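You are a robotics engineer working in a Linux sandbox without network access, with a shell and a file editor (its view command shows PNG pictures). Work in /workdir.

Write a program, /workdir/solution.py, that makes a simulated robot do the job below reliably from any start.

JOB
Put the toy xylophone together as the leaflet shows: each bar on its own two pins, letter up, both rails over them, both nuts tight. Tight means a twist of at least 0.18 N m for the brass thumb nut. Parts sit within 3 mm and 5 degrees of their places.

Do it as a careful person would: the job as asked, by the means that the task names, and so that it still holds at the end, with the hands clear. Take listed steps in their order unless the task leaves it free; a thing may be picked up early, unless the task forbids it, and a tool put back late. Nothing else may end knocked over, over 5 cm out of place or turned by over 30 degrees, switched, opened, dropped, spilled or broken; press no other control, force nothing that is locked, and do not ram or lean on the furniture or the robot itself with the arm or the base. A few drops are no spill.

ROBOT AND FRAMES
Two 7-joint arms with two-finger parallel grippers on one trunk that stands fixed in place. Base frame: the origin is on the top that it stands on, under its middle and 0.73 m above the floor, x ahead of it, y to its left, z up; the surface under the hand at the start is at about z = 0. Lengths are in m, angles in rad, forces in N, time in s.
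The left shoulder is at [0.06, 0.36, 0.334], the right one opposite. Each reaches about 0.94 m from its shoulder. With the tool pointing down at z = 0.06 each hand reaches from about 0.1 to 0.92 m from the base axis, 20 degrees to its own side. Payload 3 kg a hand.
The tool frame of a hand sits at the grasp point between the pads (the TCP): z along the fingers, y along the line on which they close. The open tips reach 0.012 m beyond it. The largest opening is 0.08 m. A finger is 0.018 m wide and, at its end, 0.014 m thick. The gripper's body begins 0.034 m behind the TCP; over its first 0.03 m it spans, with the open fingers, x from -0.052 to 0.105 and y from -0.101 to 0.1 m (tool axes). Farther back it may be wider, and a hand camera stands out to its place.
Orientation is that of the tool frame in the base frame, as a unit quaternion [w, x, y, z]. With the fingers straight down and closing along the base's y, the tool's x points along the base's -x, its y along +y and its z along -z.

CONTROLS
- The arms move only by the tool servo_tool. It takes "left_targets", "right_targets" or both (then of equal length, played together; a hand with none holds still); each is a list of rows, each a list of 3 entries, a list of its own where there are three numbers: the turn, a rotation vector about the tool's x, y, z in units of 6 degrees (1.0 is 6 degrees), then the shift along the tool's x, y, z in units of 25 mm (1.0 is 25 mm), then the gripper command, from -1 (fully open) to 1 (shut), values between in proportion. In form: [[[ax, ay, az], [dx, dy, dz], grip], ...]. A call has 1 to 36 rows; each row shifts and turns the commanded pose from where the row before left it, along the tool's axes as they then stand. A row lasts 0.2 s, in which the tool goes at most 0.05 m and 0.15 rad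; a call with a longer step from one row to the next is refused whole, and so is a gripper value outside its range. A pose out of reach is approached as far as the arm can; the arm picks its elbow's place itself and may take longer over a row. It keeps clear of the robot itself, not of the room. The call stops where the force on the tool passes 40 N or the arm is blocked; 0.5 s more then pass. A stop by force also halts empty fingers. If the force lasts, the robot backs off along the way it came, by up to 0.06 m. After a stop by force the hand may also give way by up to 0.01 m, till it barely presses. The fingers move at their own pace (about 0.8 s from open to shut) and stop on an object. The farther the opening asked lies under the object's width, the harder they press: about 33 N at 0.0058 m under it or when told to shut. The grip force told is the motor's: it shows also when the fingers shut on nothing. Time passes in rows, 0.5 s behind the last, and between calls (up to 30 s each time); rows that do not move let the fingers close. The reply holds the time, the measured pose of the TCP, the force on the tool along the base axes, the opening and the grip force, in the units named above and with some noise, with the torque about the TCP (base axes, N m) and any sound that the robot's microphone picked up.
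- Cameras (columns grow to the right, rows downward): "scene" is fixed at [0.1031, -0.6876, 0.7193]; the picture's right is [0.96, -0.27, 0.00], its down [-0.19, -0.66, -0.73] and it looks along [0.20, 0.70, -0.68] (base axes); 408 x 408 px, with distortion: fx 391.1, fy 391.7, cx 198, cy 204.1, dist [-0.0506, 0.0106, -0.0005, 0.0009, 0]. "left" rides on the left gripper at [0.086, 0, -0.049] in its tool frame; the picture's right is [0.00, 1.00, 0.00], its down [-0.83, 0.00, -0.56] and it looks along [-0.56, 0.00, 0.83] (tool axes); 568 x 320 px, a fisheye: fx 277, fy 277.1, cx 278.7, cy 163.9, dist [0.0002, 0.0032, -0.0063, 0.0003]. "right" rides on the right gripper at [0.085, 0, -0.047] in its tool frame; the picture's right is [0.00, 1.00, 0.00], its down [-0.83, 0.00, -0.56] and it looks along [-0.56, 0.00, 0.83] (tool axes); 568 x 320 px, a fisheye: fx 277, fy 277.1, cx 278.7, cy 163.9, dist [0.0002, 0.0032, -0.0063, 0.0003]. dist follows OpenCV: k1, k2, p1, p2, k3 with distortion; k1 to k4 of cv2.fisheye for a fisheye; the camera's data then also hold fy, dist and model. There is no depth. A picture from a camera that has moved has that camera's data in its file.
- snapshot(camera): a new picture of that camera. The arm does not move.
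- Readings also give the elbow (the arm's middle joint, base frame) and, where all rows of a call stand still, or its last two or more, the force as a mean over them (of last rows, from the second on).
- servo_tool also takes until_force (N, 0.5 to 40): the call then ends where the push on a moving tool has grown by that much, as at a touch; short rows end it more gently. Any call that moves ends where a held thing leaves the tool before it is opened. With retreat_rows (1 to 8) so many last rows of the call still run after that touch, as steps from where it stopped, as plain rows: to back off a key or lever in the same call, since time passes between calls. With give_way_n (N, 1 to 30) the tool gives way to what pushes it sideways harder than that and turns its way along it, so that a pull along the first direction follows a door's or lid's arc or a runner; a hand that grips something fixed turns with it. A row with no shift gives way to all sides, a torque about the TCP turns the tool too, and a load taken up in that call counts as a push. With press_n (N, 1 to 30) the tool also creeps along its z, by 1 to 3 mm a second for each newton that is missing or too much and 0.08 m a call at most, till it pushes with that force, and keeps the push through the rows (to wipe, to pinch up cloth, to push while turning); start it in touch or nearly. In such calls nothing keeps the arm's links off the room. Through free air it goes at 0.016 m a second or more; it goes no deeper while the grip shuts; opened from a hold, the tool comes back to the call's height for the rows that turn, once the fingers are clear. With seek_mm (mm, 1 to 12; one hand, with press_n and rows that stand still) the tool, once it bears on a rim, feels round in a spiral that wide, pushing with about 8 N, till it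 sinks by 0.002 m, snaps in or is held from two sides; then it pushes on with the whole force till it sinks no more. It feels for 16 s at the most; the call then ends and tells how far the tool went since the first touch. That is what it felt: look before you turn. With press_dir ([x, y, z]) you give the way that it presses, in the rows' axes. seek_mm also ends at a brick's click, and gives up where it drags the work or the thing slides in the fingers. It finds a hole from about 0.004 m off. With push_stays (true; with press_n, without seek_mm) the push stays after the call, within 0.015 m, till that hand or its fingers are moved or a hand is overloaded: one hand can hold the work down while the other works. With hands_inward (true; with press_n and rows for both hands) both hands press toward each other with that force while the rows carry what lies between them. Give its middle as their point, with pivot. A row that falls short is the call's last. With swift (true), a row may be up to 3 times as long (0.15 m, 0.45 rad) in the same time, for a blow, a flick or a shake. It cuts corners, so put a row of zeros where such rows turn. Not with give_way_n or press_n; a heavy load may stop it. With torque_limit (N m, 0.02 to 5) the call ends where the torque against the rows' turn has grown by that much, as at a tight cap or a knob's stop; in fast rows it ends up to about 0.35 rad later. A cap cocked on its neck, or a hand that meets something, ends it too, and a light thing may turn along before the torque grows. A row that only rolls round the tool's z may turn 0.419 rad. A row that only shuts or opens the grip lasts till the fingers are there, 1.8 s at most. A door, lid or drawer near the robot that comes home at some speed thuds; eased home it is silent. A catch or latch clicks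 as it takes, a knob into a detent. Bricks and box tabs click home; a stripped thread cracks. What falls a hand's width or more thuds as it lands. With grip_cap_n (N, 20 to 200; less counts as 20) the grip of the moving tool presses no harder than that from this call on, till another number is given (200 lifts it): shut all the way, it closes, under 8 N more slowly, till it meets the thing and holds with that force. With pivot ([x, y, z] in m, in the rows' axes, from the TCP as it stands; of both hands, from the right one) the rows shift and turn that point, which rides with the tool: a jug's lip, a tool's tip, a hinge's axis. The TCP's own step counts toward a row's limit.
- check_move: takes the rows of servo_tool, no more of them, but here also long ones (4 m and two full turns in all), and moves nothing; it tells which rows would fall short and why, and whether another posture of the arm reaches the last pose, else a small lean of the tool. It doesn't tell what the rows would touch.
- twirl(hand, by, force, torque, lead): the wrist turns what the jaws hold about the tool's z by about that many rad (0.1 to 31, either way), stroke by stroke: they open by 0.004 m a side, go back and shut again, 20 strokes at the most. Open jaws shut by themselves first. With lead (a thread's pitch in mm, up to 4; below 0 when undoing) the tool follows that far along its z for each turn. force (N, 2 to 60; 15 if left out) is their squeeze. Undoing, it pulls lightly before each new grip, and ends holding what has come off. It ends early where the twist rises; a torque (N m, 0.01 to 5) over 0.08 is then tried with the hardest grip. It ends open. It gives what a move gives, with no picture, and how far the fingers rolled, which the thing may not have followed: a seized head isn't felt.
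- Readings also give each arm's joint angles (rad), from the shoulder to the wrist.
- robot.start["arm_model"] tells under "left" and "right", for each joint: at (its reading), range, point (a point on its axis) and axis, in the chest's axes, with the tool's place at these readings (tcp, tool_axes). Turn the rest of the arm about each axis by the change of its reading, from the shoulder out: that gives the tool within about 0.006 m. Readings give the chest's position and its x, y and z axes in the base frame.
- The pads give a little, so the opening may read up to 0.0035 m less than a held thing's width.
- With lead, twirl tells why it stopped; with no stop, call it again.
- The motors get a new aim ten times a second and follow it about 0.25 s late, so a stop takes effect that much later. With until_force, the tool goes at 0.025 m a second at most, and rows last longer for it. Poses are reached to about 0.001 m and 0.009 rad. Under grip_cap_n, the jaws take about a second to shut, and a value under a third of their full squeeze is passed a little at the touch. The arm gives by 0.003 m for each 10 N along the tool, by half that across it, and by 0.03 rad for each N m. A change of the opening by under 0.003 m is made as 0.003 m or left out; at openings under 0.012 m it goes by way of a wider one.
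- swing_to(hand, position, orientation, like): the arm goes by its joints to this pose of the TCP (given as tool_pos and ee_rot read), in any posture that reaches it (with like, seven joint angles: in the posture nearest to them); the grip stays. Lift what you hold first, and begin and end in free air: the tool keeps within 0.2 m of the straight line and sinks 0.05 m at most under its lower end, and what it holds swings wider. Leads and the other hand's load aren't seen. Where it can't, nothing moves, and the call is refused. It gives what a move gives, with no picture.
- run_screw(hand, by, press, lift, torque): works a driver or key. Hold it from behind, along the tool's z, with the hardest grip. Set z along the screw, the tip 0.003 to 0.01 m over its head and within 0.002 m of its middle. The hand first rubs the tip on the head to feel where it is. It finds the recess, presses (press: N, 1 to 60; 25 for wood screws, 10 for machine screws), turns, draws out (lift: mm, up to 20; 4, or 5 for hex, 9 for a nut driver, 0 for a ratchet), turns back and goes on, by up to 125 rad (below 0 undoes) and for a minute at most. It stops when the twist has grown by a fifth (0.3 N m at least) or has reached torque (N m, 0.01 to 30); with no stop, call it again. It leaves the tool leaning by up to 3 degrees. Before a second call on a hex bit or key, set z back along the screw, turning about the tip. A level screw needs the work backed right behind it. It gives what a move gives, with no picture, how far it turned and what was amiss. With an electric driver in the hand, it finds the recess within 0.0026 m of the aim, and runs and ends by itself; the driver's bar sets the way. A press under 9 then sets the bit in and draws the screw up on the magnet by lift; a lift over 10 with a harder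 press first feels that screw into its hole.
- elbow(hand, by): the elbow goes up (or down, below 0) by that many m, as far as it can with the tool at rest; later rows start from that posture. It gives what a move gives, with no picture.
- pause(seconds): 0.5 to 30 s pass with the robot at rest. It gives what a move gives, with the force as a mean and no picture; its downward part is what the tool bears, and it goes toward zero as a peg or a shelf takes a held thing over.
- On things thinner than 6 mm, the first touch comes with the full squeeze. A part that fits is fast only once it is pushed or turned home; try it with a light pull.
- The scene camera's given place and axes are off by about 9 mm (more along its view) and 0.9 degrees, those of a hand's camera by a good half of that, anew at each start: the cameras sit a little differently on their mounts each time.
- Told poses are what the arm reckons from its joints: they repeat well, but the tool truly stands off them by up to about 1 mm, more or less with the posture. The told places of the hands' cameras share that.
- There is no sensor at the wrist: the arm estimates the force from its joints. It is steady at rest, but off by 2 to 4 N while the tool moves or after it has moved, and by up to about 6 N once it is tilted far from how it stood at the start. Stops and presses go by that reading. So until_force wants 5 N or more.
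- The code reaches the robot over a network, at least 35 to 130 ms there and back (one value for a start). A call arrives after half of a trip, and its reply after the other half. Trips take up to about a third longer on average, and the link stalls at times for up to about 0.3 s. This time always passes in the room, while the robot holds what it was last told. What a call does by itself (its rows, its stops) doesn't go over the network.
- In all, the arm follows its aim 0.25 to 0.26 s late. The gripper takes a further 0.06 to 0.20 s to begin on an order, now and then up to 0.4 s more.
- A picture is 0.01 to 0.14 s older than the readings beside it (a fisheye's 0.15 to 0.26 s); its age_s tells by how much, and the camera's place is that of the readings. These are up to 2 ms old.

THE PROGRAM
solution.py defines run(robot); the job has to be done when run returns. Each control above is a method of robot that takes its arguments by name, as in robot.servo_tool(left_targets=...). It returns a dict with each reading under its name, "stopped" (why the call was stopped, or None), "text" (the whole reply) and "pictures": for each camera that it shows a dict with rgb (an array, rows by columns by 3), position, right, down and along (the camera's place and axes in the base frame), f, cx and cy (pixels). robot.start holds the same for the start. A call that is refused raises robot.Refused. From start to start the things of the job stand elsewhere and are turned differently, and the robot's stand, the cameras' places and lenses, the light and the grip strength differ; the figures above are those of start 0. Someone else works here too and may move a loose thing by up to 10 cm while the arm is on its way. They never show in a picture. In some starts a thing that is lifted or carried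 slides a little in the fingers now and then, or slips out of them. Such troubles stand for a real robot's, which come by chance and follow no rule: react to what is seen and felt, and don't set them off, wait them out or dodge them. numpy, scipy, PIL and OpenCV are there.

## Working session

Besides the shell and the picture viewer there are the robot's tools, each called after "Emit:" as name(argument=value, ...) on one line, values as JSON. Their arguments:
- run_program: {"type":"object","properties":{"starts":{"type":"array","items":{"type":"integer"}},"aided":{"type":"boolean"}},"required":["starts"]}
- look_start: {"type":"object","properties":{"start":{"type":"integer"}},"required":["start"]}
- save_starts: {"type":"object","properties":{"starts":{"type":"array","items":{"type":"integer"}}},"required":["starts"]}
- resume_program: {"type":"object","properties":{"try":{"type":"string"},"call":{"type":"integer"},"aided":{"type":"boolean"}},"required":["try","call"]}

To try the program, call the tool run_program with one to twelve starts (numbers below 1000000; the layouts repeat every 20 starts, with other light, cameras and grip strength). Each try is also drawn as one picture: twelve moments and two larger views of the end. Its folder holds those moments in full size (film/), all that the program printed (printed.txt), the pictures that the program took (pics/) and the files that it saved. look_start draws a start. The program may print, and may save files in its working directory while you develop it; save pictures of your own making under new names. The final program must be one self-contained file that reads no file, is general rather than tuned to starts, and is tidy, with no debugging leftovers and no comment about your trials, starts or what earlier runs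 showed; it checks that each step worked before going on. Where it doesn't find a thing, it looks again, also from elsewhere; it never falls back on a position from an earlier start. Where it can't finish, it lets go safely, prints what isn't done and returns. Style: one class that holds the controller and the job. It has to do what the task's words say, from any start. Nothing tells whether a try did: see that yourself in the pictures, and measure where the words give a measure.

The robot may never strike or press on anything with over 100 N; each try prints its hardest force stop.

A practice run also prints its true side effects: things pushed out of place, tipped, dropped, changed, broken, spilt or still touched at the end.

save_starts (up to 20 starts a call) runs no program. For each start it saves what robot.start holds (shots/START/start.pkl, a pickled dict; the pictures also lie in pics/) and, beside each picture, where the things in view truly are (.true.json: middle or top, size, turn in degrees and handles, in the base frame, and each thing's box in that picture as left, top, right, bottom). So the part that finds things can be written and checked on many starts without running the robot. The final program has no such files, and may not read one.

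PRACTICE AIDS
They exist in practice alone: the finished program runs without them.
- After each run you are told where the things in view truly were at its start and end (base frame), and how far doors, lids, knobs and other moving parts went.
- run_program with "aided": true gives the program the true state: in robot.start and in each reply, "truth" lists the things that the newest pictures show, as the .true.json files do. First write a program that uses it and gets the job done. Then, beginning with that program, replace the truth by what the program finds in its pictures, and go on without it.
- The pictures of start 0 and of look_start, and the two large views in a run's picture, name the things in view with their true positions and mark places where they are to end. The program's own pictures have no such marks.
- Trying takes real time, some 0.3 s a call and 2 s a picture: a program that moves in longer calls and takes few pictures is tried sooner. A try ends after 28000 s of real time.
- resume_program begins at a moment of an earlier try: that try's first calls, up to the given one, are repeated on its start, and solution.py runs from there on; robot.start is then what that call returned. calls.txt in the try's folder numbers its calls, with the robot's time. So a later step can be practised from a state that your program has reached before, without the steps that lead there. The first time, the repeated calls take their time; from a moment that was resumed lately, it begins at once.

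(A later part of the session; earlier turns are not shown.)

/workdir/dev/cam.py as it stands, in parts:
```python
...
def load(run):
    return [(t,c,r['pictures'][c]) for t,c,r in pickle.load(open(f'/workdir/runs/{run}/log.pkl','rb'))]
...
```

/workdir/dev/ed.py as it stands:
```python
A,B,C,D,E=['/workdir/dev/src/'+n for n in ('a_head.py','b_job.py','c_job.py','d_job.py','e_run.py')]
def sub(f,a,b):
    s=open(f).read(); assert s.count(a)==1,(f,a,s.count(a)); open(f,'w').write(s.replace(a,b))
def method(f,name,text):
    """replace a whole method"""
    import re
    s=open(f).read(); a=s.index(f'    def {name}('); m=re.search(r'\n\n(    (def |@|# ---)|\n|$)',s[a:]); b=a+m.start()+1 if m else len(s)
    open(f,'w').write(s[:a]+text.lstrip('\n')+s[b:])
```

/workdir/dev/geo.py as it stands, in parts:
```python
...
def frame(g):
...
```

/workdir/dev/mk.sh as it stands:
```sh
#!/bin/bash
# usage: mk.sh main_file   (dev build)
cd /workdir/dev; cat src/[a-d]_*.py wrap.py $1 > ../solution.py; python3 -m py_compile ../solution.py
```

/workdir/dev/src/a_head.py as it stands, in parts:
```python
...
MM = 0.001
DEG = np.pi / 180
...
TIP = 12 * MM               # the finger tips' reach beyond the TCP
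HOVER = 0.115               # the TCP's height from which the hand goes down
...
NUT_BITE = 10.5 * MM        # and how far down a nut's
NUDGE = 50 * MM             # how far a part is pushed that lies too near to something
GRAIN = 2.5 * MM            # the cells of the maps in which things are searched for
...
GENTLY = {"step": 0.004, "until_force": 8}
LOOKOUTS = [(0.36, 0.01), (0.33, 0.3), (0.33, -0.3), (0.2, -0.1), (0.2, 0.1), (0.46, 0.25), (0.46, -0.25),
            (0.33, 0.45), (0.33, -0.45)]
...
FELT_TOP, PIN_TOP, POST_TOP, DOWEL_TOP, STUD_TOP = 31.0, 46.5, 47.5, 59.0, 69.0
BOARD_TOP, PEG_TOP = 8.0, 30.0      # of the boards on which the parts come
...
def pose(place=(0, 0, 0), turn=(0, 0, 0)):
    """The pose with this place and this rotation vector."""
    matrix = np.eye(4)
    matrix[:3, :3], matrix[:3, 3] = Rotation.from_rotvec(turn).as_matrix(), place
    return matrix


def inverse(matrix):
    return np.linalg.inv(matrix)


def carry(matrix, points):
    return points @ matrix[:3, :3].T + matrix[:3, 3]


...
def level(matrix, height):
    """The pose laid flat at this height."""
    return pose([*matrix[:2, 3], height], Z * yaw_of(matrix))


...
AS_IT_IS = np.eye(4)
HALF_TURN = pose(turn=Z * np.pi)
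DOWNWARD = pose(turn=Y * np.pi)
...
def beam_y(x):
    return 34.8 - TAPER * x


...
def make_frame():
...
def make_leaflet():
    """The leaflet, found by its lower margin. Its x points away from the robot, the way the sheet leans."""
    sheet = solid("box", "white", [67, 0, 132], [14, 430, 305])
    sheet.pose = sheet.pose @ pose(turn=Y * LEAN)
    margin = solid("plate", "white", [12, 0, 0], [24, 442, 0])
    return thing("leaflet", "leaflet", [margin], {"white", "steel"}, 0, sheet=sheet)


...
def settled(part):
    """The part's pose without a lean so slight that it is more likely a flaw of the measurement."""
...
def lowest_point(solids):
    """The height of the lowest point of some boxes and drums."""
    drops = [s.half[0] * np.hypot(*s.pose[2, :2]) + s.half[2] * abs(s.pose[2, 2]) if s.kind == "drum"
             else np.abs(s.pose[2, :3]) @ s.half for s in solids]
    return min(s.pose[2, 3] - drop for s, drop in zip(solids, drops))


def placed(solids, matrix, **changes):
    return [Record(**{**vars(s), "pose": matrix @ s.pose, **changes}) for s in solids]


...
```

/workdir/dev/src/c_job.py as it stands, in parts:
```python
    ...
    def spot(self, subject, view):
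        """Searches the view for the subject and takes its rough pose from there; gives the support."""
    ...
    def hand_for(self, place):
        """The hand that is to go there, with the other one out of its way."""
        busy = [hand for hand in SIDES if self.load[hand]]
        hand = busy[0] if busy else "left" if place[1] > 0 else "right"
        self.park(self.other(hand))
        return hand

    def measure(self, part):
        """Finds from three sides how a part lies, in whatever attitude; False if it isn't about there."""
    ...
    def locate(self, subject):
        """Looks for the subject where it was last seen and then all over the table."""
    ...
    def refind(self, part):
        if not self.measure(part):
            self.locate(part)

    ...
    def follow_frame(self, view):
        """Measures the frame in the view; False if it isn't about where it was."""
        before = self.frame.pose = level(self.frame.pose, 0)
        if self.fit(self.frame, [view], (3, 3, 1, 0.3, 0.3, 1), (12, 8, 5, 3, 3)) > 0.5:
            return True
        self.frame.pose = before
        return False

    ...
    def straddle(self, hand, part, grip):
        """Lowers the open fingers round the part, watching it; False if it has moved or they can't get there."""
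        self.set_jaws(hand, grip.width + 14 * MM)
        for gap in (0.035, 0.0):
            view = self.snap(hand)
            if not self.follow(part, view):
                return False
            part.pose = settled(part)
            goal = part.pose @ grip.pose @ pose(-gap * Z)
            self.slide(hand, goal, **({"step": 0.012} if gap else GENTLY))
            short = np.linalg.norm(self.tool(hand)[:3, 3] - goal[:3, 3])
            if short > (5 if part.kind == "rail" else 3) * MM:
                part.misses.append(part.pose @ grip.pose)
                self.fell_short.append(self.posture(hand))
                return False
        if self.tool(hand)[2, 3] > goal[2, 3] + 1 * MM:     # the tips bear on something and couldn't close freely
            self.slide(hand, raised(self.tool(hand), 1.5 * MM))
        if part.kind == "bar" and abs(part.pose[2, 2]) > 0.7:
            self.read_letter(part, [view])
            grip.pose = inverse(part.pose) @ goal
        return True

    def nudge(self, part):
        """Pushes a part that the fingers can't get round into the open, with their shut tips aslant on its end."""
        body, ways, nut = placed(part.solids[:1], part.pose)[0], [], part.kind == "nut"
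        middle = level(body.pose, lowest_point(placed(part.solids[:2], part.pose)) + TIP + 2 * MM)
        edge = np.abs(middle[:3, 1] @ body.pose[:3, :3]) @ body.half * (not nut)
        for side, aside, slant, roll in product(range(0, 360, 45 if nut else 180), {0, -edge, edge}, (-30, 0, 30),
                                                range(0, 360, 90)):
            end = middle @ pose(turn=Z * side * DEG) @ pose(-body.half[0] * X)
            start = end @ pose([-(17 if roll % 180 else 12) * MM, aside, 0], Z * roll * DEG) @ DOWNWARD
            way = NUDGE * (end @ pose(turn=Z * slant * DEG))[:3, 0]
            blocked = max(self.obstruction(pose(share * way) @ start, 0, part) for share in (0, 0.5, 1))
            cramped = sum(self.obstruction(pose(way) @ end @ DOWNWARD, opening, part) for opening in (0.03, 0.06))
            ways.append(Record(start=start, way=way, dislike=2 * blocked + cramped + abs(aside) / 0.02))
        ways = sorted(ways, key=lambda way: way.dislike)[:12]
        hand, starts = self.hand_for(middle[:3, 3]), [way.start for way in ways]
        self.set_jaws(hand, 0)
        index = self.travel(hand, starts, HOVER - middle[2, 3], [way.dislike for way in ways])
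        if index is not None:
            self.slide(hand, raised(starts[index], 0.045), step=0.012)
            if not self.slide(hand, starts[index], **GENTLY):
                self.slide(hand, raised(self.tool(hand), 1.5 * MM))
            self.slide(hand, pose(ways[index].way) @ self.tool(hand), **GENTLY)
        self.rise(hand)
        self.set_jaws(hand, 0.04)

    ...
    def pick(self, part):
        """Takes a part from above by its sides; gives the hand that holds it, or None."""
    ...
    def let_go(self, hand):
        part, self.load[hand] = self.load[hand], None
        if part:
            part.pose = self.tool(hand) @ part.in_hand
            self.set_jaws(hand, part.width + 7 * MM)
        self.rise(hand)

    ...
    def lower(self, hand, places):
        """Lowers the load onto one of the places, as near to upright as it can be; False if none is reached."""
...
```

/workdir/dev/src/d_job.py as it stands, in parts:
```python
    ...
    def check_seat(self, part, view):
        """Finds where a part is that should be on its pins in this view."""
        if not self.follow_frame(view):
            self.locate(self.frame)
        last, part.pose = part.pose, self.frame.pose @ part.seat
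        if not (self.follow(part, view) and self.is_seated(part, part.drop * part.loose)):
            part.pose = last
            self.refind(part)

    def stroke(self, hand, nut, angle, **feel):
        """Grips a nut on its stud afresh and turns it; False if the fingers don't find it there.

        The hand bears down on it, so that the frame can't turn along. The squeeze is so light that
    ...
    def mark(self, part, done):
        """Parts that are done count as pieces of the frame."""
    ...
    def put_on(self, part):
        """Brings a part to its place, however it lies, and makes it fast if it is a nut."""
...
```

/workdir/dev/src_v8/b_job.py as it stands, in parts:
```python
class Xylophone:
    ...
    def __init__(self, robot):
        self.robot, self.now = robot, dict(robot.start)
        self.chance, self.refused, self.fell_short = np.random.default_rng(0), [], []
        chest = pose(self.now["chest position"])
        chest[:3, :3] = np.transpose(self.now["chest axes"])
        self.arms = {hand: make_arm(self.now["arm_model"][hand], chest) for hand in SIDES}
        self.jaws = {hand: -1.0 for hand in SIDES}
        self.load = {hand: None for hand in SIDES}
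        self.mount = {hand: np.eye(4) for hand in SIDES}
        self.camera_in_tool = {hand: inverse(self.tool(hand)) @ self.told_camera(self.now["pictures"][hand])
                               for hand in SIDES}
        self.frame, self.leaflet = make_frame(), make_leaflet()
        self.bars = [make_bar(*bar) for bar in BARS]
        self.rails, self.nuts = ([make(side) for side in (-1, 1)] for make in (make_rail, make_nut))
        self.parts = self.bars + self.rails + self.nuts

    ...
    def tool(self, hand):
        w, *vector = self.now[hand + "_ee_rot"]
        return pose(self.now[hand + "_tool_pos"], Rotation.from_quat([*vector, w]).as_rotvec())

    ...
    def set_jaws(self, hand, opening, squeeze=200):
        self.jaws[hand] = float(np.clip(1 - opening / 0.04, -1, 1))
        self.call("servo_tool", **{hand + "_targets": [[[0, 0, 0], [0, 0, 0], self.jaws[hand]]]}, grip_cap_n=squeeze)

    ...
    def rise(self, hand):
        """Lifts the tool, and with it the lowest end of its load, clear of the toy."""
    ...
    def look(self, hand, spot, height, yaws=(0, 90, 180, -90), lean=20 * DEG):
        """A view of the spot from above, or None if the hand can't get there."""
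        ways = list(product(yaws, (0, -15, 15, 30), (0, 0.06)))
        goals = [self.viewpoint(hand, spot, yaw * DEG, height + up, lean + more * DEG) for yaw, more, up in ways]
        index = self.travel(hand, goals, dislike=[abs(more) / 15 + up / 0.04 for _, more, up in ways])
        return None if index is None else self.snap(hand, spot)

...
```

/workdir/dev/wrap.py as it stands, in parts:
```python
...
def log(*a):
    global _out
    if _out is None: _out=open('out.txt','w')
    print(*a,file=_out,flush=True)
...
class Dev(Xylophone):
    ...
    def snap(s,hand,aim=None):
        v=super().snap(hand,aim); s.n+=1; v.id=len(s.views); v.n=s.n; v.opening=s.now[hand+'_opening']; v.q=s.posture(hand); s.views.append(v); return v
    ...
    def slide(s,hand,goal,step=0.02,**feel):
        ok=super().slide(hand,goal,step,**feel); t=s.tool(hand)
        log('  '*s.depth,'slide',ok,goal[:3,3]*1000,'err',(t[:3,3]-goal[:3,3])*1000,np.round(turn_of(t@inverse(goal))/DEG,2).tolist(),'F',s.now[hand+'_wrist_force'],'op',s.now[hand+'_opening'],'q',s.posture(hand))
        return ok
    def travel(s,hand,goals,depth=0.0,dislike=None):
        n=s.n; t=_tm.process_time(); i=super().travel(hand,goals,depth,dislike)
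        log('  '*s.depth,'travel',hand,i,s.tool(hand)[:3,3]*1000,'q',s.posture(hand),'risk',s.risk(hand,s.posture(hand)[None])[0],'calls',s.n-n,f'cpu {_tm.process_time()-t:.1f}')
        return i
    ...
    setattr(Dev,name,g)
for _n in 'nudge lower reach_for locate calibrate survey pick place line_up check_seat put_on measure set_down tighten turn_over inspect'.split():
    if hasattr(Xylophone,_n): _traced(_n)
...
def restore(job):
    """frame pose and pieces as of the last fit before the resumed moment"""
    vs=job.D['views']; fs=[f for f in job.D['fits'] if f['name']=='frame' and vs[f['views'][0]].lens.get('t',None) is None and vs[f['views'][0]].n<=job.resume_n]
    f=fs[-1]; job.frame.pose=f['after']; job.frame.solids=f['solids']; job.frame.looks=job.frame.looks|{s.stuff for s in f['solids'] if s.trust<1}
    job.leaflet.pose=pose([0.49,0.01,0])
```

```bash
cd /workdir/dev; awk '/>nudge/{f=1} f{print} /<nudge/{f=0}' ../runs/041_start41/out.txt | cut -c1-150 ; python3 - <<'P'
import pickle,cv2,numpy as np,sys
sys.path.insert(0,'/workdir')
D=pickle.load(open('/workdir/runs/041_start41/log.pkl','rb'))
V=D['views']
ims=[cv2.resize(V[i].lens['rgb'],None,fx=0.9,fy=0.9) for i in (6,7,8,10,11,12,18,19,20)]
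cv2.imwrite('/tmp/a.png',np.vstack([np.hstack(ims[k:k+3]) for k in (0,3,6)])[...,::-1])
P
```

```text
>nudge pink bar t=622.7 n=63
   travel left 0 [367.1 -40.  114.9] q [ 2.2  0.8 -1.3  2.3  1.1  0.9 -2.6] risk [0.1] calls 1 cpu 0.2
   slide True [367.4 -39.4  59.2] err [0.5 0.5 0.4] [-0.13, 0.09, -0.01] F [1.8, -0.4, 1.8] op 0.0 q [ 2.1  0.9 -1.1  2.3  1.2  0.8 -2.7]
   slide True [367.4 -39.4  14.2] err [-0.2  0.5 -0.1] [0.34, 0.06, -0.01] F [0.9, -0.3, 1.9] op 0.0 q [ 2.   0.9 -0.9  2.2  1.2  0.7 -2.7]
   slide True [375.8  10.3  14.1] err [-0.3 -0.7  0.9] [0.0, 0.0, -0.0] F [1.5, -1.3, -0.6] op 0.0 q [ 1.9  0.8 -0.9  2.3  1.3  0.7 -2.8]
   slide True [375.5   9.6 115. ] err [-1.1  0.6 -1.2] [0.0, 0.0, -0.0] F [1.4, -0.7, -1.5] op 0.0 q [ 2.2  0.7 -1.3  2.4  1.   0.8 -2.6]
<nudge None
>nudge pink bar t=661.7 n=83
   travel left 0 [372.4 -15.4 115.3] q [ 2.2  0.9 -1.3  2.3  1.2  0.9 -2.4] risk [0.1] calls 1 cpu 0.2
   slide True [372.1 -15.2  54.2] err [-0.5 -0.2 -0.3] [0.18, 0.18, 0.29] F [1.6, -1.3, 2.9] op 0.0 q [ 2.1  0.9 -1.1  2.3  1.2  0.8 -2.4]
   STOP servo_tool stopped in row 12 (left hand): the force on the tool changed by as much as was asked; the commanded pose now l
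   slide False [372.1 -15.2   9.2] err [0.2 0.3 3.1] [-0.11, -0.4, -0.07] F [0.9, -1.1, 1.5] op 0.0 q [ 2.   0.9 -1.   2.3  1.3  0.7 -2.5]
   slide True [372.3 -14.9  13.8] err [-0.1 -0.2  0. ] [0.0, -0.0, 0.0] F [0.6, -1.2, 0.0] op 0.0 q [ 2.   0.9 -1.   2.3  1.3  0.7 -2.5]
   slide True [366.5  34.6  13.8] err [ 0.1 -0.1  0.1] [0.0, -0.0, 0.0] F [0.3, -3.2, 0.1] op 0.0 q [ 2.   0.9 -1.   2.4  1.4  0.7 -2.6]
   slide True [366.6  34.5 115. ] err [-0.7 -0.6 -1. ] [0.0, -0.0, 0.0] F [1.7, -1.2, -1.0] op 0.0 q [ 2.2  0.7 -1.3  2.5  1.1  0.8 -2.4]
<nudge None
>nudge pink bar t=701.2 n=104
   travel left 0 [367.9  -8.3 115.3] q [ 2.3  0.9 -1.3  2.4  1.2  1.  -2.4] risk [0.1] calls 1 cpu 0.2
   slide True [367.3  -7.9  56.2] err [-1.1 -0.3 -0.8] [0.11, 0.03, -0.39] F [0.9, -1.7, 0.1] op 0.0 q [ 2.1  0.9 -1.1  2.3  1.3  0.8 -2.5]
   STOP servo_tool stopped in row 12 (left hand): the force on the tool changed by as much as was asked; the commanded pose now l
   slide False [367.3  -7.9  11.2] err [0.1 0.7 1.2] [0.22, 0.07, 0.12] F [0.7, 0.5, -1.0] op 0.0 q [ 2.   0.9 -1.   2.3  1.3  0.7 -2.5]
   slide True [367.4  -7.2  13.9] err [0.2 0.  0.1] [0.0, 0.0, -0.0] F [0.4, 0.4, -1.9] op 0.0 q [ 2.   0.9 -1.   2.3  1.3  0.7 -2.5]
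   slide True [362.9  42.6  14. ] err [ 0.3 -0.7 -0.2] [0.0, 0.0, -0.0] F [1.7, -2.2, -1.1] op 0.0 q [ 2.   0.9 -1.   2.4  1.4  0.7 -2.6]
   slide True [363.2  41.9 115. ] err [-0.9  0.3 -0.9] [0.0, 0.0, -0.0] F [1.8, -1.0, -1.2] op 0.0 q [ 2.3  0.7 -1.3  2.5  1.1  0.8 -2.4]
<nudge None
```

View /tmp/a.png

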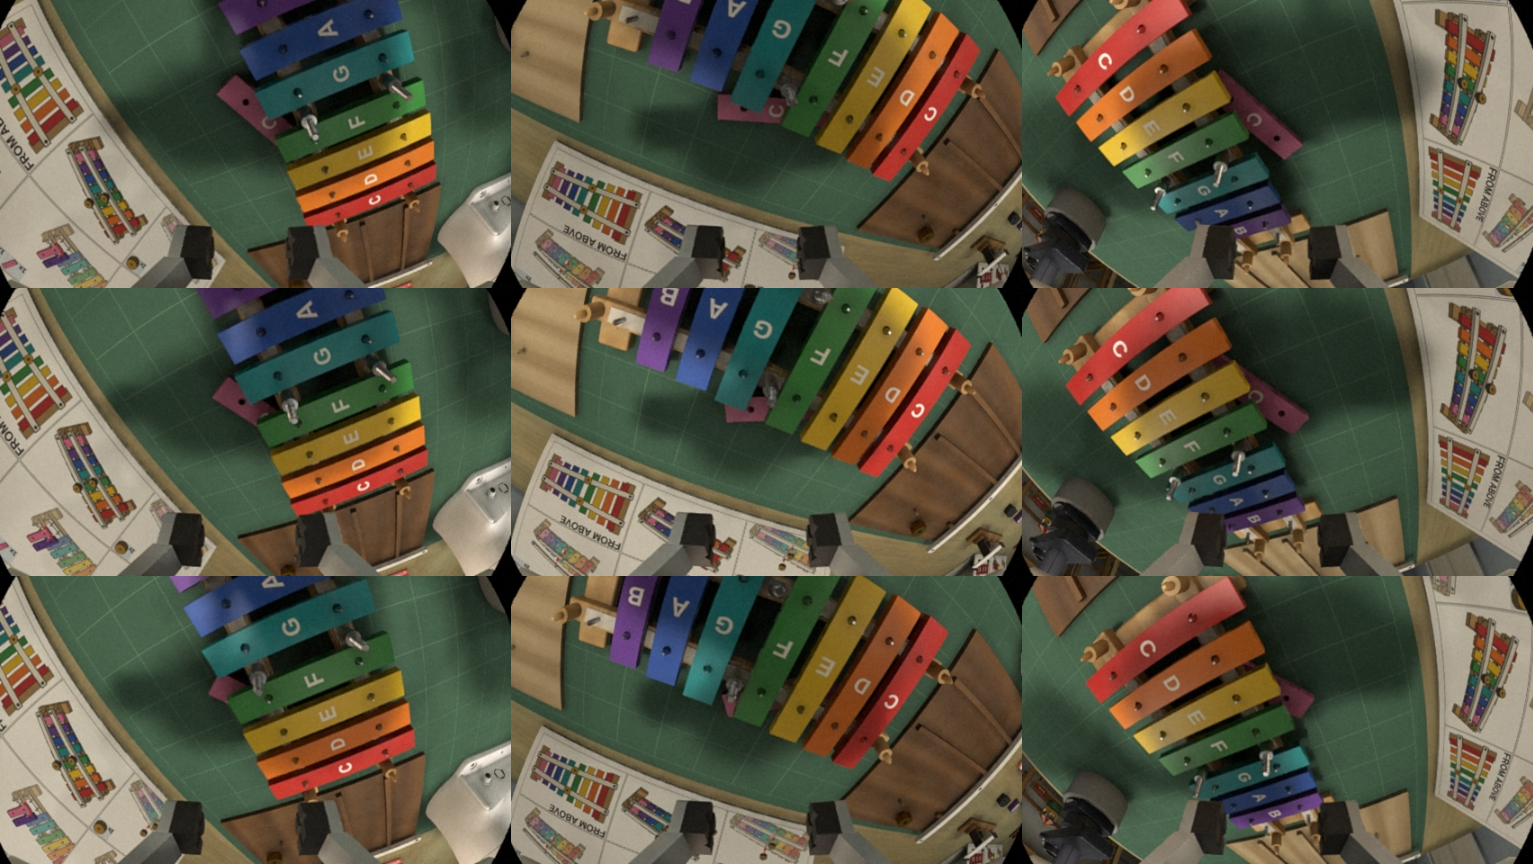

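```bash
cd /workdir/dev; python3 - <<'P'
from ed import *
s=open(C).read(); s=s.replace('def nudge(','def make_room('); open(C,'w').write(s)
method(C,'make_room','''
    def make_room(self, part):
        """Draws the frame aside by one of its studs, if it keeps the fingers from getting round the part."""
        frame, dislikes, part.pose = level(self.frame.pose, 0), {}, settled(part)
        for shift in {0, *(LEEWAY * np.linspace(-1, 1, 7) - self.drawn_aside)}:
            self.frame.pose = frame @ pose(shift * Y)
            dislikes[shift] = self.grips(part)[0].dislike + 3 * (shift != 0) + abs(shift) / 0.04
        self.frame.pose, shift = frame, min(dislikes, key=dislikes.get)
        if shift == 0 or lowest_point(placed(part.solids[:2], part.pose)) > (BOARD_TOP + 4) * MM:
            return
        stud = pose([0, np.copysign(beam_y(0), shift) * MM, (STUD_TOP - 9) * MM + TIP])
        grips, hand = [stud @ turn @ DOWNWARD for turn in (AS_IT_IS, HALF_TURN)], self.hand_for(frame[:3, 3])
        self.set_jaws(hand, 0.04)
        index = self.travel(hand, [frame @ grip for grip in grips], HOVER - stud[2, 3])
        if index is not None and self.follow_frame(self.snap(hand)):
            start = self.frame.pose @ grips[index]
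            if self.slide(hand, start, **GENTLY):
                self.set_jaws(hand, 0, squeeze=20)
                self.slide(hand, pose(shift * frame[:3, 1]) @ start, step=0.004, until_force=15)
                self.set_jaws(hand, 0.04)
                moved = (self.tool(hand) - start)[:3, 3] @ frame[:3, 1]
                self.frame.pose, self.drawn_aside = frame @ pose(moved * Y), self.drawn_aside + moved
        self.rise(hand)
        if not self.follow_frame(self.snap(hand)):
            self.locate(self.frame)
''')
sub(A,'''NUDGE = 50 * MM             # how far a part is pushed that lies too near to something''','''LEEWAY = 39 * MM            # how far from its place the frame may be drawn''')
sub(B,'''        self.frame, self.leaflet = make_frame(), make_leaflet()
''','''        self.frame, self.leaflet, self.drawn_aside = make_frame(), make_leaflet(), 0.0
''')
sub(D,'''            self.refind(part)
            if part.kind == "rail":
''','''            self.refind(part)
            if part.misses and not hand:
                self.make_room(part)
            if part.kind == "rail":
''')
P
sed -i "s/for _n in 'nudge lower /for _n in 'make_room lower /" wrap.py
cat > m13.py <<'P'
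RESUME='036_start41'
def main(job):
    job.resume_n=375; restore(job); job.leaflet.pose=job.D['leaflet']
    for b in job.bars[:7]: b.done=True; b.on_frame=b.seat
    bar=job.bars[7]; bar.pose=pose([0.288,0.314,0.019]); job.watch='pink'
    def rep(tag,w='pink'):
        job.snap('left'); print(tag,[(x['name'][:5],x['centre'],x['tilt'],x['yaw']) for x in job.robot.truth if w in x['name'] or 'frame' in x['name']],job.now['time'],round(job.drawn_aside,3))
    def drop(part,x,y,roll,z):
        job.refind(part); h=job.pick(part)
        goals=[level(job.frame.pose,0)@pose([x,y,z],X*roll*DEG)@t@inverse(part.in_hand) for t in (AS_IT_IS,HALF_TURN)]
        i=job.travel(h,goals,0.08)
        job.slide(h,goals[i],**GENTLY); job.let_go(h); job.refind(part); rep('dropped')
    for a in ((0,0.08,0,0.04),(0.02,-0.075,10,0.04)):
        drop(bar,*a); job.put_on(bar); rep('on'); job.mark(bar,False)
P
./mk.sh m13.py
```

```text
(no output)
```

Emit:
resume_program(try="036_start41", call=365, aided=true)

```text
start 41: the program ran to its end; ended at 763 s after 154 calls; force stops 0; side effects: none; picture: runs/042_start41/film.png
truly, at the start (base frame, m): xylophone frame middle [0.264, 0.009, 0.035], turned -88.0 degrees; blue tone bar middle [0.242, 0.225, 0.021], turned -90.0 degrees; red tone bar middle [0.242, 0.275, 0.021], turned -90.0 degrees; pink tone bar middle [0.242, 0.325, 0.021], turned -90.0 degrees; yellow tone bar middle [0.242, 0.375, 0.021], turned -90.0 degrees; keeper rail middle [0.3, 0.425, 0.021], turned 0.0 degrees; green tone bar middle [0.229, -0.195, 0.021], turned -89.0 degrees; purple tone bar middle [0.23, -0.245, 0.021], turned -89.0 degrees; orange tone bar middle [0.231, -0.295, 0.021], turned -89.0 degrees; teal tone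 bar middle [0.232, -0.345, 0.021], turned -89.0 degrees; keeper rail middle [0.291, -0.393, 0.021], turned 1.0 degrees; brass thumb nut middle [0.405, 0.32, 0.017], turned 151.0 degrees; brass thumb nut middle [0.348, -0.301, 0.017], turned 15.0 degrees; xylophone leaflet middle [0.573, -0.001, 0.133], turned -91.0 degrees; pale parts board middle [0.284, -0.294, 0.01], turned -89.0 degrees
truly, at the end (base frame, m): xylophone frame middle [0.24, 0.007, 0.035], turned -91.0 degrees; blue tone bar middle [0.239, -0.047, 0.036], turned -90.0 degrees; red tone bar middle [0.243, 0.127, 0.036], turned -92.0 degrees; pink tone bar middle [0.236, -0.113, 0.036], turned -92.0 degrees; yellow tone bar middle [0.24, 0.06, 0.036], turned -91.0 degrees; keeper rail middle [0.3, 0.425, 0.021], turned 0.0 degrees; green tone bar middle [0.24, 0.028, 0.036], turned -91.0 degrees; purple tone bar middle [0.238, -0.08, 0.036], turned -91.0 degrees; orange tone bar middle [0.242, 0.094, 0.036], turned -92.0 degrees; teal tone bar middle [0.24, -0.014, 0.036], turned -91.0 degrees; keeper rail middle [0.291, -0.393, 0.021], turned 1.0 degrees; brass thumb nut middle [0.405, 0.32, 0.017], turned 151.0 degrees; brass thumb nut middle [0.348, -0.301, 0.017], turned 15.0 degrees; pale parts board middle [0.284, -0.294, 0.01], turned -89.0 degrees; xylophone leaflet middle [0.573, -0.001, 0.133], turned -91.0 degrees; buggy wing middle [0.4, 0.6, 0.043], turned -90.0 degrees
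dropped [('xylop', [0.264, 0.009, 0.035], 0, -88.0), ('pink ', [0.345, 0.013, 0.005], 0, -179.0)] 625.3 0.0
on [('xylop', [0.24, 0.007, 0.035], 0, -91.0), ('pink ', [0.236, -0.113, 0.036], 0, -92.0)] 720.2 -0.026
w, *vector = self.now[hand + "_ee_rot"]
                          ~~~~~^~~~~~~~~~~
TypeError: unsupported operand type(s) for +: 'NoneType' and 'str'

done: ['red', 'orange', 'yellow', 'green', 'teal', 'blue', 'purple'] t 763.1 calls 154 pics 30 cpu 49 ['frame 24mm -3deg']
```

```bash
cd /workdir/dev; awk '/>put_on/{f=1} f' ../runs/042_start41/out.txt | grep -v "fit#" | cut -c1-170 | grep -v "travel left [0-9]* .*150\." | head -110
```

```text
>put_on pink bar t=625.3 n=63
  >pick pink bar t=625.3 n=63
    >reach_for pink bar t=625.3 n=63
       travel left 0 [346.8 -30.5 115.1] q [ 2.3  0.8 -1.3  2.4  1.1  0.9 -1.3] risk [0.1] calls 1 cpu 0.4
      TRUTH [('frame', [0.264, 0.009, 0.035], 0, -88.0), ('bar', [0.345, 0.013, 0.005], 0, -179.0)]
     slide True [346.7 -30.1  49.7] err [-0.1  0.8  1.9] [0.01, 0.24, -0.33] F [-1.5, 0.4, 7.6] op 0.0385 q [ 2.1  0.9 -1.1  2.3  1.2  0.8 -1.4]
      TRUTH [('frame', [0.264, 0.009, 0.035], 0, -88.0), ('bar', [0.345, 0.013, 0.005], 0, -179.0)]
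     STOP servo_tool stopped in row 2 (left hand): the force on the tool changed by as much as was asked; the commanded pose now li
     slide False [346.7 -29.9  14.9] err [ 0.3  0.7 36.9] [-0.06, 0.24, -0.36] F [0.5, 0.2, 3.0] op 0.0383 q [ 2.1  0.9 -1.1  2.3  1.2  0.8 -1.4]
     slide True [347.  -29.2 115. ] err [-0.5 -0.3 -1.1] [0.08, 0.08, -0.0] F [1.2, -0.1, -1.9] op 0.0383 q [ 2.3  0.8 -1.3  2.4  1.1  0.9 -1.3]
  <pick None
  >measure pink bar t=635.8 n=72
      TRUTH [('frame', [0.264, 0.009, 0.035], 0, -88.0), ('bar', [0.345, 0.013, 0.005], 0, -179.0)]
     travel left 8 [332.3   6.5 151.1] q [ 2.5  0.7 -1.5  2.5  1.   0.9  0.7] risk [0.1] calls 1 cpu 0.4
      TRUTH [('frame', [0.264, 0.009, 0.035], 0, -88.0), ('bar', [0.345, 0.013, 0.005], 0, -179.0)]
     travel left 8 [339.9  26.6 151.4] q [ 2.5  0.6 -1.5  2.5  1.   0.8 -0.9] risk [0.2] calls 1 cpu 0.4
      TRUTH [('frame', [0.264, 0.009, 0.035], 0, -88.0), ('bar', [0.345, 0.013, 0.005], 0, -179.0)]
  <measure True
  >make_room pink bar t=650.4 n=82
     travel left 0 [230.1   8.8 115.3] q [-0.6  1.1  1.5  2.6 -1.4  1.1  0.5] risk [0.1] calls 6 cpu 0.9
      TRUTH [('frame', [0.264, 0.009, 0.035], 0, -88.0), ('bar', [0.345, 0.013, 0.005], 0, -179.0)]
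     slide True [230.    8.4  72.6] err [-0.1  0.1  0.2] [0.13, 0.19, -0.07] F [0.6, -1.4, 1.1] op 0.0383 q [-0.5  1.1  1.4  2.6 -1.5  1.1  0.5]
     slide True [204.    7.7  72.6] err [ 0.2  0.2 -0.5] [-0.19, 0.02, 0.25] F [2.8, -1.8, -0.3] op 0.0052 q [-0.5  1.1  1.4  2.6 -1.5  1.1  0.6]
     slide True [204.1   7.9 115. ] err [-0.4  0.5  0.4] [-0.0, -0.0, 0.0] F [-0.2, -1.6, -1.3] op 0.0402 q [-0.5  1.1  1.5  2.7 -1.4  1.1  0.5]
      MOVED xylophone frame (array([0.3, 0. , 0. ]), -88.0) [0.24, 0.007, 0.035] -91.0 0
      TRUTH [('frame', [0.24, 0.007, 0.035], 0, -91.0), ('bar', [0.345, 0.013, 0.005], 0, -179.0)]
  <make_room None
  >pick pink bar t=679.1 n=98
    >reach_for pink bar t=679.1 n=98
       travel left 0 [347.  -30.6 115.2] q [-0.5  1.1  1.4  2.3 -1.3  1.1 -2.9] risk [0.1] calls 2 cpu 0.3
      TRUTH [('frame', [0.24, 0.007, 0.035], 0, -91.0), ('bar', [0.345, 0.013, 0.005], 0, -179.0)]
     slide True [345.9 -30.9  49.6] err [0.1 0.6 0.4] [0.2, 0.0, 0.2] F [1.3, 1.1, 0.5] op 0.0372 q [-0.4  1.2  1.2  2.3 -1.5  1.1 -2.9]
      TRUTH [('frame', [0.24, 0.007, 0.035], 0, -91.0), ('bar', [0.345, 0.013, 0.005], 0, -179.0)]
     slide True [345.8 -30.9  14.9] err [ 0.5 -0.2  0. ] [-0.15, 0.0, 0.14] F [0.2, 1.1, 2.7] op 0.0372 q [-0.3  1.2  1.2  2.3 -1.5  1.  -2.9]
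     slide True [346.3 -31.  115. ] err [-0.5  0.2 -0.7] [-0.0, 0.0, 0.08] F [0.1, 1.3, -2.4] op 0.0231 q [-0.5  1.1  1.4  2.3 -1.3  1.1 -2.9]
      TRUTH [('frame', [0.24, 0.007, 0.035], 0, -91.0), ('bar', [0.346, 0.013, 0.104], 0, -179.0)]
  <pick left
  >place left pink bar t=699.0 n=111
    >line_up left pink bar t=699.0 n=111
       travel left 0 [ 281.  -114.5  115.1] q [-0.2  1.   1.3  2.2 -1.2  1.1 -1.3] risk [0.2] calls 2 cpu 0.4
      TRUTH [('frame', [0.24, 0.007, 0.035], 0, -91.0), ('bar', [0.238, -0.114, 0.105], 1, -91.0)]
       slide True [ 280.5 -113.4   76.2] err [ 0.2 -0.2 -0. ] [0.06, -0.0, -0.26] F [0.2, -0.6, 0.0] op 0.0231 q [-0.1  1.1  1.2  2.2 -1.3  1.  -1.2]
      TRUTH [('frame', [0.24, 0.007, 0.035], 0, -91.0), ('bar', [0.238, -0.112, 0.066], 1, -91.0)]
       slide True [ 279.8 -113.5   67.4] err [-0.1  0.  -0.1] [0.08, 0.01, -0.18] F [0.1, -0.3, 0.1] op 0.0231 q [-0.1  1.1  1.2  2.2 -1.3  1.  -1.2]
      TRUTH [('frame', [0.24, 0.007, 0.035], 0, -91.0), ('bar', [0.237, -0.112, 0.058], 1, -91.0)]
       slide True [ 279.7 -113.7   63.7] err [-0.   0.3  0.2] [0.08, 0.29, 0.31] F [0.3, -0.1, -0.7] op 0.0231 q [-0.1  1.1  1.2  2.2 -1.3  1.  -1.2]
     slide True [ 279.7 -113.7   53.7] err [-0.3 -0.4 -0.5] [0.08, 0.18, 0.31] F [1.0, 0.4, 1.0] op 0.0231 q [-0.1  1.1  1.2  2.2 -1.3  1.  -1.2]
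     slide True [ 279.3 -114.1  115. ] err [-0.5  0.3  0.2] [0.0, -0.0, 0.11] F [1.7, -1.2, -1.5] op 0.0311 q [-0.2  1.   1.3  2.2 -1.2  1.1 -1.3]
  <place True
      TRUTH [('frame', [0.24, 0.007, 0.035], 0, -91.0), ('bar', [0.236, -0.113, 0.036], 0, -92.0)]
  >check_seat pink bar  t=718.7 n=127
  <check_seat None
<put_on None
      TRUTH [('frame', [0.24, 0.007, 0.035], 0, -91.0), ('bar', [0.236, -0.113, 0.036], 0, -92.0)]
>measure pink bar t=720.2 n=129
   travel right 4 [247.6 -90.4 130.3] q [ 0.5 -0.1  0.5  2.8  0.   0.7 -0.2] risk [0.2] calls 2 cpu 1.2
      TRUTH [('frame', [0.24, 0.007, 0.035], 0, -91.0), ('bar', [0.236, -0.113, 0.036], 0, -92.0)]
   travel right 12 [ 259.5 -102.7  131.2] q [ 0.5 -0.1  0.4  2.8  0.3  0.7  0.2] risk [0.3] calls 1 cpu 1.2
      TRUTH [('frame', [0.24, 0.007, 0.035], 0, -91.0), ('bar', [0.236, -0.113, 0.036], 0, -92.0)]
   travel right 2 [268.9 -42.1 175.6] q [ 0.7 -0.1  0.3  2.6 -0.   0.9 -3.3] risk [0.1] calls 2 cpu 0.9
      TRUTH [('frame', [0.24, 0.007, 0.035], 0, -91.0), ('bar', [0.236, -0.113, 0.036], 0, -92.0)]
<measure True
>pick pink bar t=744.2 n=143
  >reach_for pink bar t=744.2 n=143
     travel right 1 [ 236.6 -112.   114.7] q [-0.2 -1.1  1.6  2.9  1.4  1.1 -3.1] risk [0.8] calls 3 cpu 1.9
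      TRUTH [('frame', [0.24, 0.007, 0.035], 0, -91.0), ('bar', [0.236, -0.113, 0.036], 0, -92.0)]
   slide True [ 236.9 -112.7   78.2] err [0.1 0.4 0.1] [-0.01, 0.25, 0.42] F [-0.3, 0.1, 1.5] op 0.0399 q [-0.3 -1.1  1.7  2.9  1.6  1.1 -3.1]
      TRUTH [('frame', [0.24, 0.007, 0.035], 0, -91.0), ('bar', [0.236, -0.113, 0.036], 0, -92.0)]
   STOP servo_tool stopped in row 9 (right hand): the force on the tool changed by as much as was asked; the commanded pose now l
   slide False [ 236.8 -112.7   44.2] err [0.2 0.1 7.9] [-0.02, 0.06, 0.02] F [-1.4, -1.8, 1.1] op 0.04 q [-0.4 -1.1  1.8  2.8  1.7  1.  -3.2]
   slide True [ 237.  -112.6  115. ] err [-0.8 -0.5  0.2] [0.11, -0.12, -0.0] F [-0.2, 0.0, 0.1] op 0.0399 q [-0.2 -1.1  1.5  2.9  1.4  1.1 -3.1]
<pick None
Traceback (most recent call last):
  File "solution.py", line 1547, in run
    try: main(job)
         ~~~~^^^^^
  File "solution.py", line 1580, in main
    drop(bar,*a); job.put_on(bar); rep('on'); job.mark(bar,False)
    ~~~~^^^^^^^^
  File "solution.py", line 1577, in drop
    i=job.travel(h,goals,0.08)
  File "solution.py", line 1515, in travel
    n=s.n; t=_tm.process_time(); i=super().travel(hand,goals,depth,dislike)
                                   ~~~~~~~~~~~~~~^^^^^^^^^^^^^^^^^^^^^^^^^^
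  File "solution.py", line 725, in travel
    self.rise(hand)
    ~~~~~~~~~^^^^^^
  File "solution.py", line 602, in rise
    tool, part = self.tool(hand), self.load[hand]
                 ~~~~~~~~~^^^^^^
  File "solution.py", line 554, in tool
    w, *vector = self.now[hand + "_ee_rot"]
                          ~~~~~^~~~~~~~~~~
TypeError: unsupported operand type(s) for +: 'NoneType' and 'str'
```

```bash
cd /workdir/dev; python3 - <<'P'
from ed import *
sub(C,'''**({"step": 0.012} if gap else GENTLY))''','''**({"step": 0.012} if gap and grip.dislike < 4 else GENTLY))''')
P
tail -3 ../runs/036_start101/calls.txt
cat > m14.py <<'P'
RESUME='036_start101'
def main(job):
    job.resume_n=1e9; restore(job); job.leaflet.pose=job.D['leaflet']
    for b in job.bars+job.rails: b.done=True; b.on_frame=b.seat
    job.watch='nut'
    def rep(tag,w='nut'):
        job.snap('left'); print(tag,[(x['name'][:5],x['centre'],x['tilt']) for x in job.robot.truth if w in x['name'] or 'frame' in x['name']],job.now['time'],round(job.drawn_aside,3))
    def hide(part,x,side,depth):
        job.refind(part); h=None
        while not h: h=job.pick(part); h or job.refind(part)
        F=level(job.frame.pose,0); spot=F@pose([x,side*0.105,0])
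        job.lower(h,[spot]); job.let_go(h); job.set_jaws(h,0)
        goals=[F@pose([x,side*0.135,0.016],Z*(np.pi/2+t))@DOWNWARD for t in (0,np.pi)]
        i=job.travel(h,goals,0.1); job.slide(h,goals[i],**GENTLY)
        job.slide(h,pose(-side*(0.135-depth)*F[:3,1])@goals[i],**GENTLY); job.slide(h,goals[i]); job.rise(h); job.set_jaws(h,0.04)
        part.pose=F@pose([x,side*(depth-0.022),0.009]); rep('hidden')
    job.nuts[0].pose=pose([0.405,0.32,0.017]); job.nuts[1].pose=pose([0.348,-0.301,0.017])
    hide(job.nuts[0],-0.04,1,0.08); job.put_on(job.nuts[0]); rep('on')
    hide(job.nuts[1],0.03,-1,0.074); job.put_on(job.nuts[1]); rep('on')
P
./mk.sh m14.py
```

```text
511 765.4 s swing_to
512 766.5 s pause
513 766.6 s snapshot
```

Emit:
resume_program(try="036_start101", call=527, aided=true)

```text
refused: call: 1 to 513 in that try
```

Emit:
resume_program(try="036_start101", call=513, aided=true)

```text
start 101: the program ran to its end; ended at 1232 s after 285 calls; force stops 0; side effects: none; picture: runs/043_start101/film.png
truly, at the start (base frame, m): xylophone frame middle [0.264, 0.009, 0.035], turned -88.0 degrees; blue tone bar middle [0.242, 0.225, 0.021], turned -90.0 degrees; red tone bar middle [0.242, 0.275, 0.021], turned -90.0 degrees; pink tone bar middle [0.242, 0.325, 0.021], turned -90.0 degrees; yellow tone bar middle [0.242, 0.375, 0.021], turned -90.0 degrees; keeper rail middle [0.3, 0.425, 0.021], turned 0.0 degrees; green tone bar middle [0.229, -0.195, 0.021], turned -89.0 degrees; purple tone bar middle [0.23, -0.245, 0.021], turned -89.0 degrees; orange tone bar middle [0.231, -0.295, 0.021], turned -89.0 degrees; teal tone bar middle [0.232, -0.345, 0.021], turned -89.0 degrees; keeper rail middle [0.291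, -0.393, 0.021], turned 1.0 degrees; brass thumb nut middle [0.405, 0.32, 0.017], turned 151.0 degrees; brass thumb nut middle [0.348, -0.301, 0.017], turned 15.0 degrees; xylophone leaflet middle [0.573, -0.001, 0.133], turned -91.0 degrees; pale parts board middle [0.284, -0.294, 0.01], turned -89.0 degrees; dark parts board middle [0.295, 0.325, 0.01], turned -90.0 degrees
truly, at the end (base frame, m): xylophone frame middle [0.263, 0.009, 0.035], turned -88.0 degrees; blue tone bar middle [0.265, -0.044, 0.036], turned -88.0 degrees; red tone bar middle [0.26, 0.128, 0.036], turned -88.0 degrees; pink tone bar middle [0.267, -0.111, 0.036], turned -88.0 degrees; yellow tone bar middle [0.261, 0.062, 0.036], turned -88.0 degrees; keeper rail middle [0.229, 0.007, 0.053], turned 95.0 degrees; green tone bar middle [0.263, 0.03, 0.036], turned -88.0 degrees; purple tone bar middle [0.266, -0.077, 0.036], turned -88.0 degrees; orange tone bar middle [0.261, 0.095, 0.036], turned -88.0 degrees; teal tone bar middle [0.263, -0.012, 0.036], turned -88.0 degrees; keeper rail middle [0.298, 0.01, 0.053], turned -91.0 degrees; brass thumb nut middle [0.348, -0.301, 0.017], turned 15.0 degrees; pale parts board middle [0.284, -0.294, 0.01], turned -89.0 degrees; buggy wing middle [0.4, 0.6, 0.043], turned -90.0 degrees; buggy aerial middle [0.4, 0.655, 0.058], turned -90.0 degrees; dark parts board middle [0.295, 0.325, 0.01], turned -90.0 degrees
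hidden [('xylop', [0.263, 0.009, 0.035], 0), ('brass', [0.321, 0.052, 0.009], 0), ('brass', [0.348, -0.301, 0.017], 0)] 815.8 0.0
lution.py", line 989, in locate
    raise RuntimeError(f"the {subject.name} is nowhere to be seen")
RuntimeError: the thumb nut is nowhere to be seen

done: ['red', 'orange', 'yellow', 'green', 'teal', 'blue', 'purple', 'pink', 'keeper', 'keeper'] t 1231.7 calls 285 pics 69 cpu 121 []
```

```bash
cd /workdir/dev; python3 - <<'P'
import pickle,cv2,numpy as np,sys
sys.path.insert(0,'/workdir')
D=pickle.load(open('/workdir/runs/043_start101/log.pkl','rb'))
V=D['views']
ims=[cv2.resize(V[i].lens['rgb'],None,fx=0.9,fy=0.9) for i in (7,8,9,10,11,12)]
cv2.imwrite('/tmp/a.png',np.vstack([np.hstack(ims[k:k+3]) for k in (0,3)])[...,::-1])
P
grep -n ">measure\|<measure\|>locate" ../runs/043_start101/out.txt | head -20
```

```text
1:>measure thumb nut t=746.3 n=0
36:<measure True
65:  >measure thumb nut t=815.8 n=44
72:  <measure False
73:  >locate thumb nut t=827.2 n=53
76:    >measure thumb nut t=832.3 n=56
110:    <measure False
113:    >measure thumb nut t=852.2 n=68
147:    <measure False
150:    >measure thumb nut t=876.9 n=82
157:    <measure False
162:    >measure thumb nut t=907.3 n=104
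169:    <measure False
172:    >measure thumb nut t=929.5 n=119
179:    <measure False
186:    >measure thumb nut t=971.9 n=143
220:    <measure False
223:    >measure thumb nut t=1001.7 n=158
230:    <measure False
233:    >measure thumb nut t=1032.8 n=173
```

View /tmp/a.png

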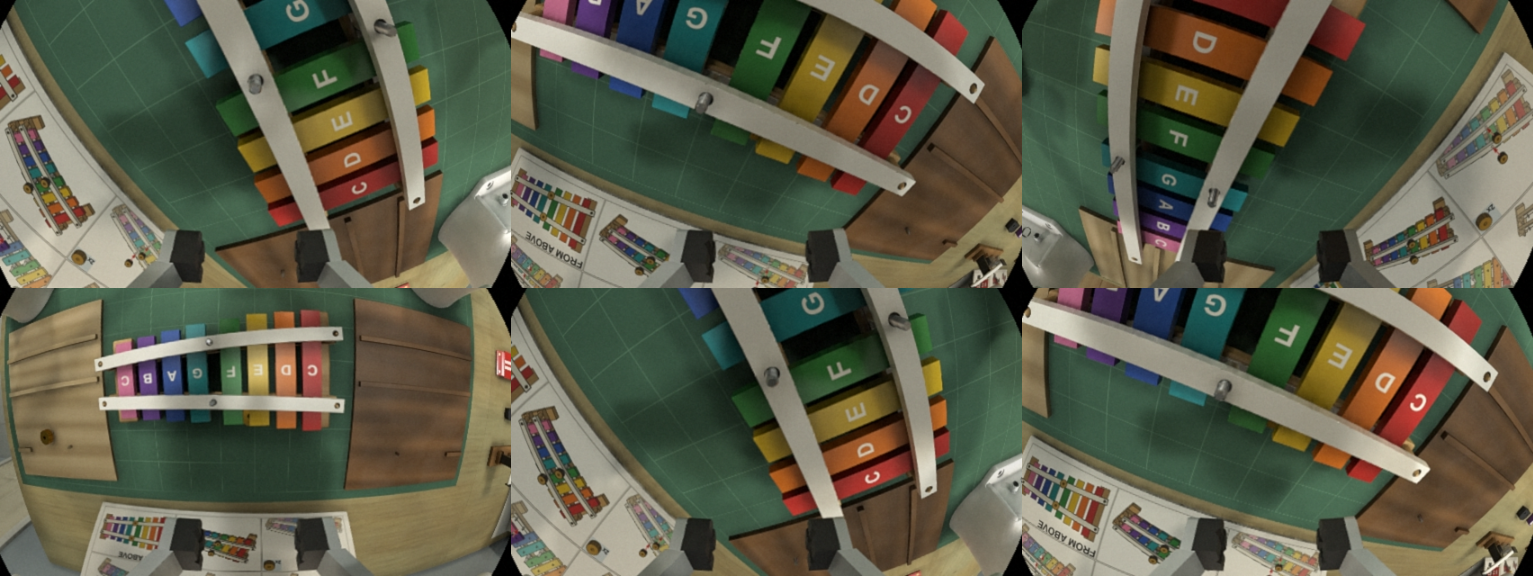

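```bash
cd /workdir/dev; python3 - <<'P'
from ed import *
method(C,'make_room','''
    def draw_frame(self, shift):
        """Draws the frame sideways by the stud on that side, or by the nut on it."""
        frame = level(self.frame.pose, 0)
        stud = pose([0, np.copysign(beam_y(0), shift) * MM, (STUD_TOP - 9) * MM + TIP])
        grips, hand = [stud @ turn @ DOWNWARD for turn in (AS_IT_IS, HALF_TURN)], self.hand_for(frame[:3, 3])
        self.set_jaws(hand, 0.04)
        index = self.travel(hand, [frame @ grip for grip in grips], HOVER - stud[2, 3])
        if index is not None and self.follow_frame(self.snap(hand)):
            start = self.frame.pose @ grips[index]
            if self.slide(hand, start, **GENTLY):
                self.set_jaws(hand, 0, squeeze=20)
                self.slide(hand, pose(shift * frame[:3, 1]) @ start, step=0.004, until_force=15)
                self.set_jaws(hand, 0.04)
                moved = (self.tool(hand) - start)[:3, 3] @ frame[:3, 1]
                self.frame.pose, self.drawn_aside = frame @ pose(moved * Y), self.drawn_aside + moved
        self.rise(hand)
        if not self.follow_frame(self.snap(hand)):
            self.locate(self.frame)

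    def make_room(self, part):
        """Draws the frame aside if it keeps the fingers from getting round a part on the table."""
        frame, dislikes, part.pose = self.frame.pose, {}, settled(part)
        for shift in {0, *(LEEWAY * np.linspace(-1, 1, 7) - self.drawn_aside)}:
            self.frame.pose = frame @ pose(shift * Y)
            dislikes[shift] = self.grips(part)[0].dislike + 3 * (shift != 0) + abs(shift) / 0.04
        self.frame.pose, shift = frame, min(dislikes, key=dislikes.get)
        if shift and lowest_point(placed(part.solids[:2], part.pose)) < (BOARD_TOP + 4) * MM:
            self.draw_frame(shift)
''')
method(C,'locate','''
    def look_for(self, subject, spot, yaws):
        """Whether the subject is found, and measured, in a view from high over the spot."""
        view = self.look(self.hand_for(spot), spot, 0.32, yaws)
        support = self.spot(subject, view) if view else 0
        return support > 0.55 if subject is self.frame else support > 0.2 and self.measure(subject)

    def locate(self, subject):
        """Looks for the subject where it was last seen, then all over the table and at last under the frame."""
        spots, ways = [np.array([x, y, 0.02]) for x, y in LOOKOUTS], ((0, 180), (90, -90))
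        if subject.pose is not None:
            last = np.array([*subject.pose[:2, 3], 0.02])
            spots = [last] + sorted(spots, key=lambda spot: np.linalg.norm(spot - last))
        if any(self.look_for(subject, spot, yaws) for yaws, spot in product(ways, spots)):
            return
        if subject is not self.frame:
            near = np.copysign(1, carry(inverse(self.frame.pose), spots[0])[1])
            for side in (near, -near):
                self.draw_frame(-side * LEEWAY - self.drawn_aside)
                bared = carry(self.frame.pose, np.array([0, side * 0.1, 0.02]))
                if any(self.look_for(subject, bared, yaws) for yaws in ways):
                    return
        raise RuntimeError(f"the {subject.name} is nowhere to be seen")
''')
P
sed -i "s/for _n in 'make_room lower /for _n in 'draw_frame make_room lower /" wrap.py; ./mk.sh m14.py
```

```text
(no output)
```

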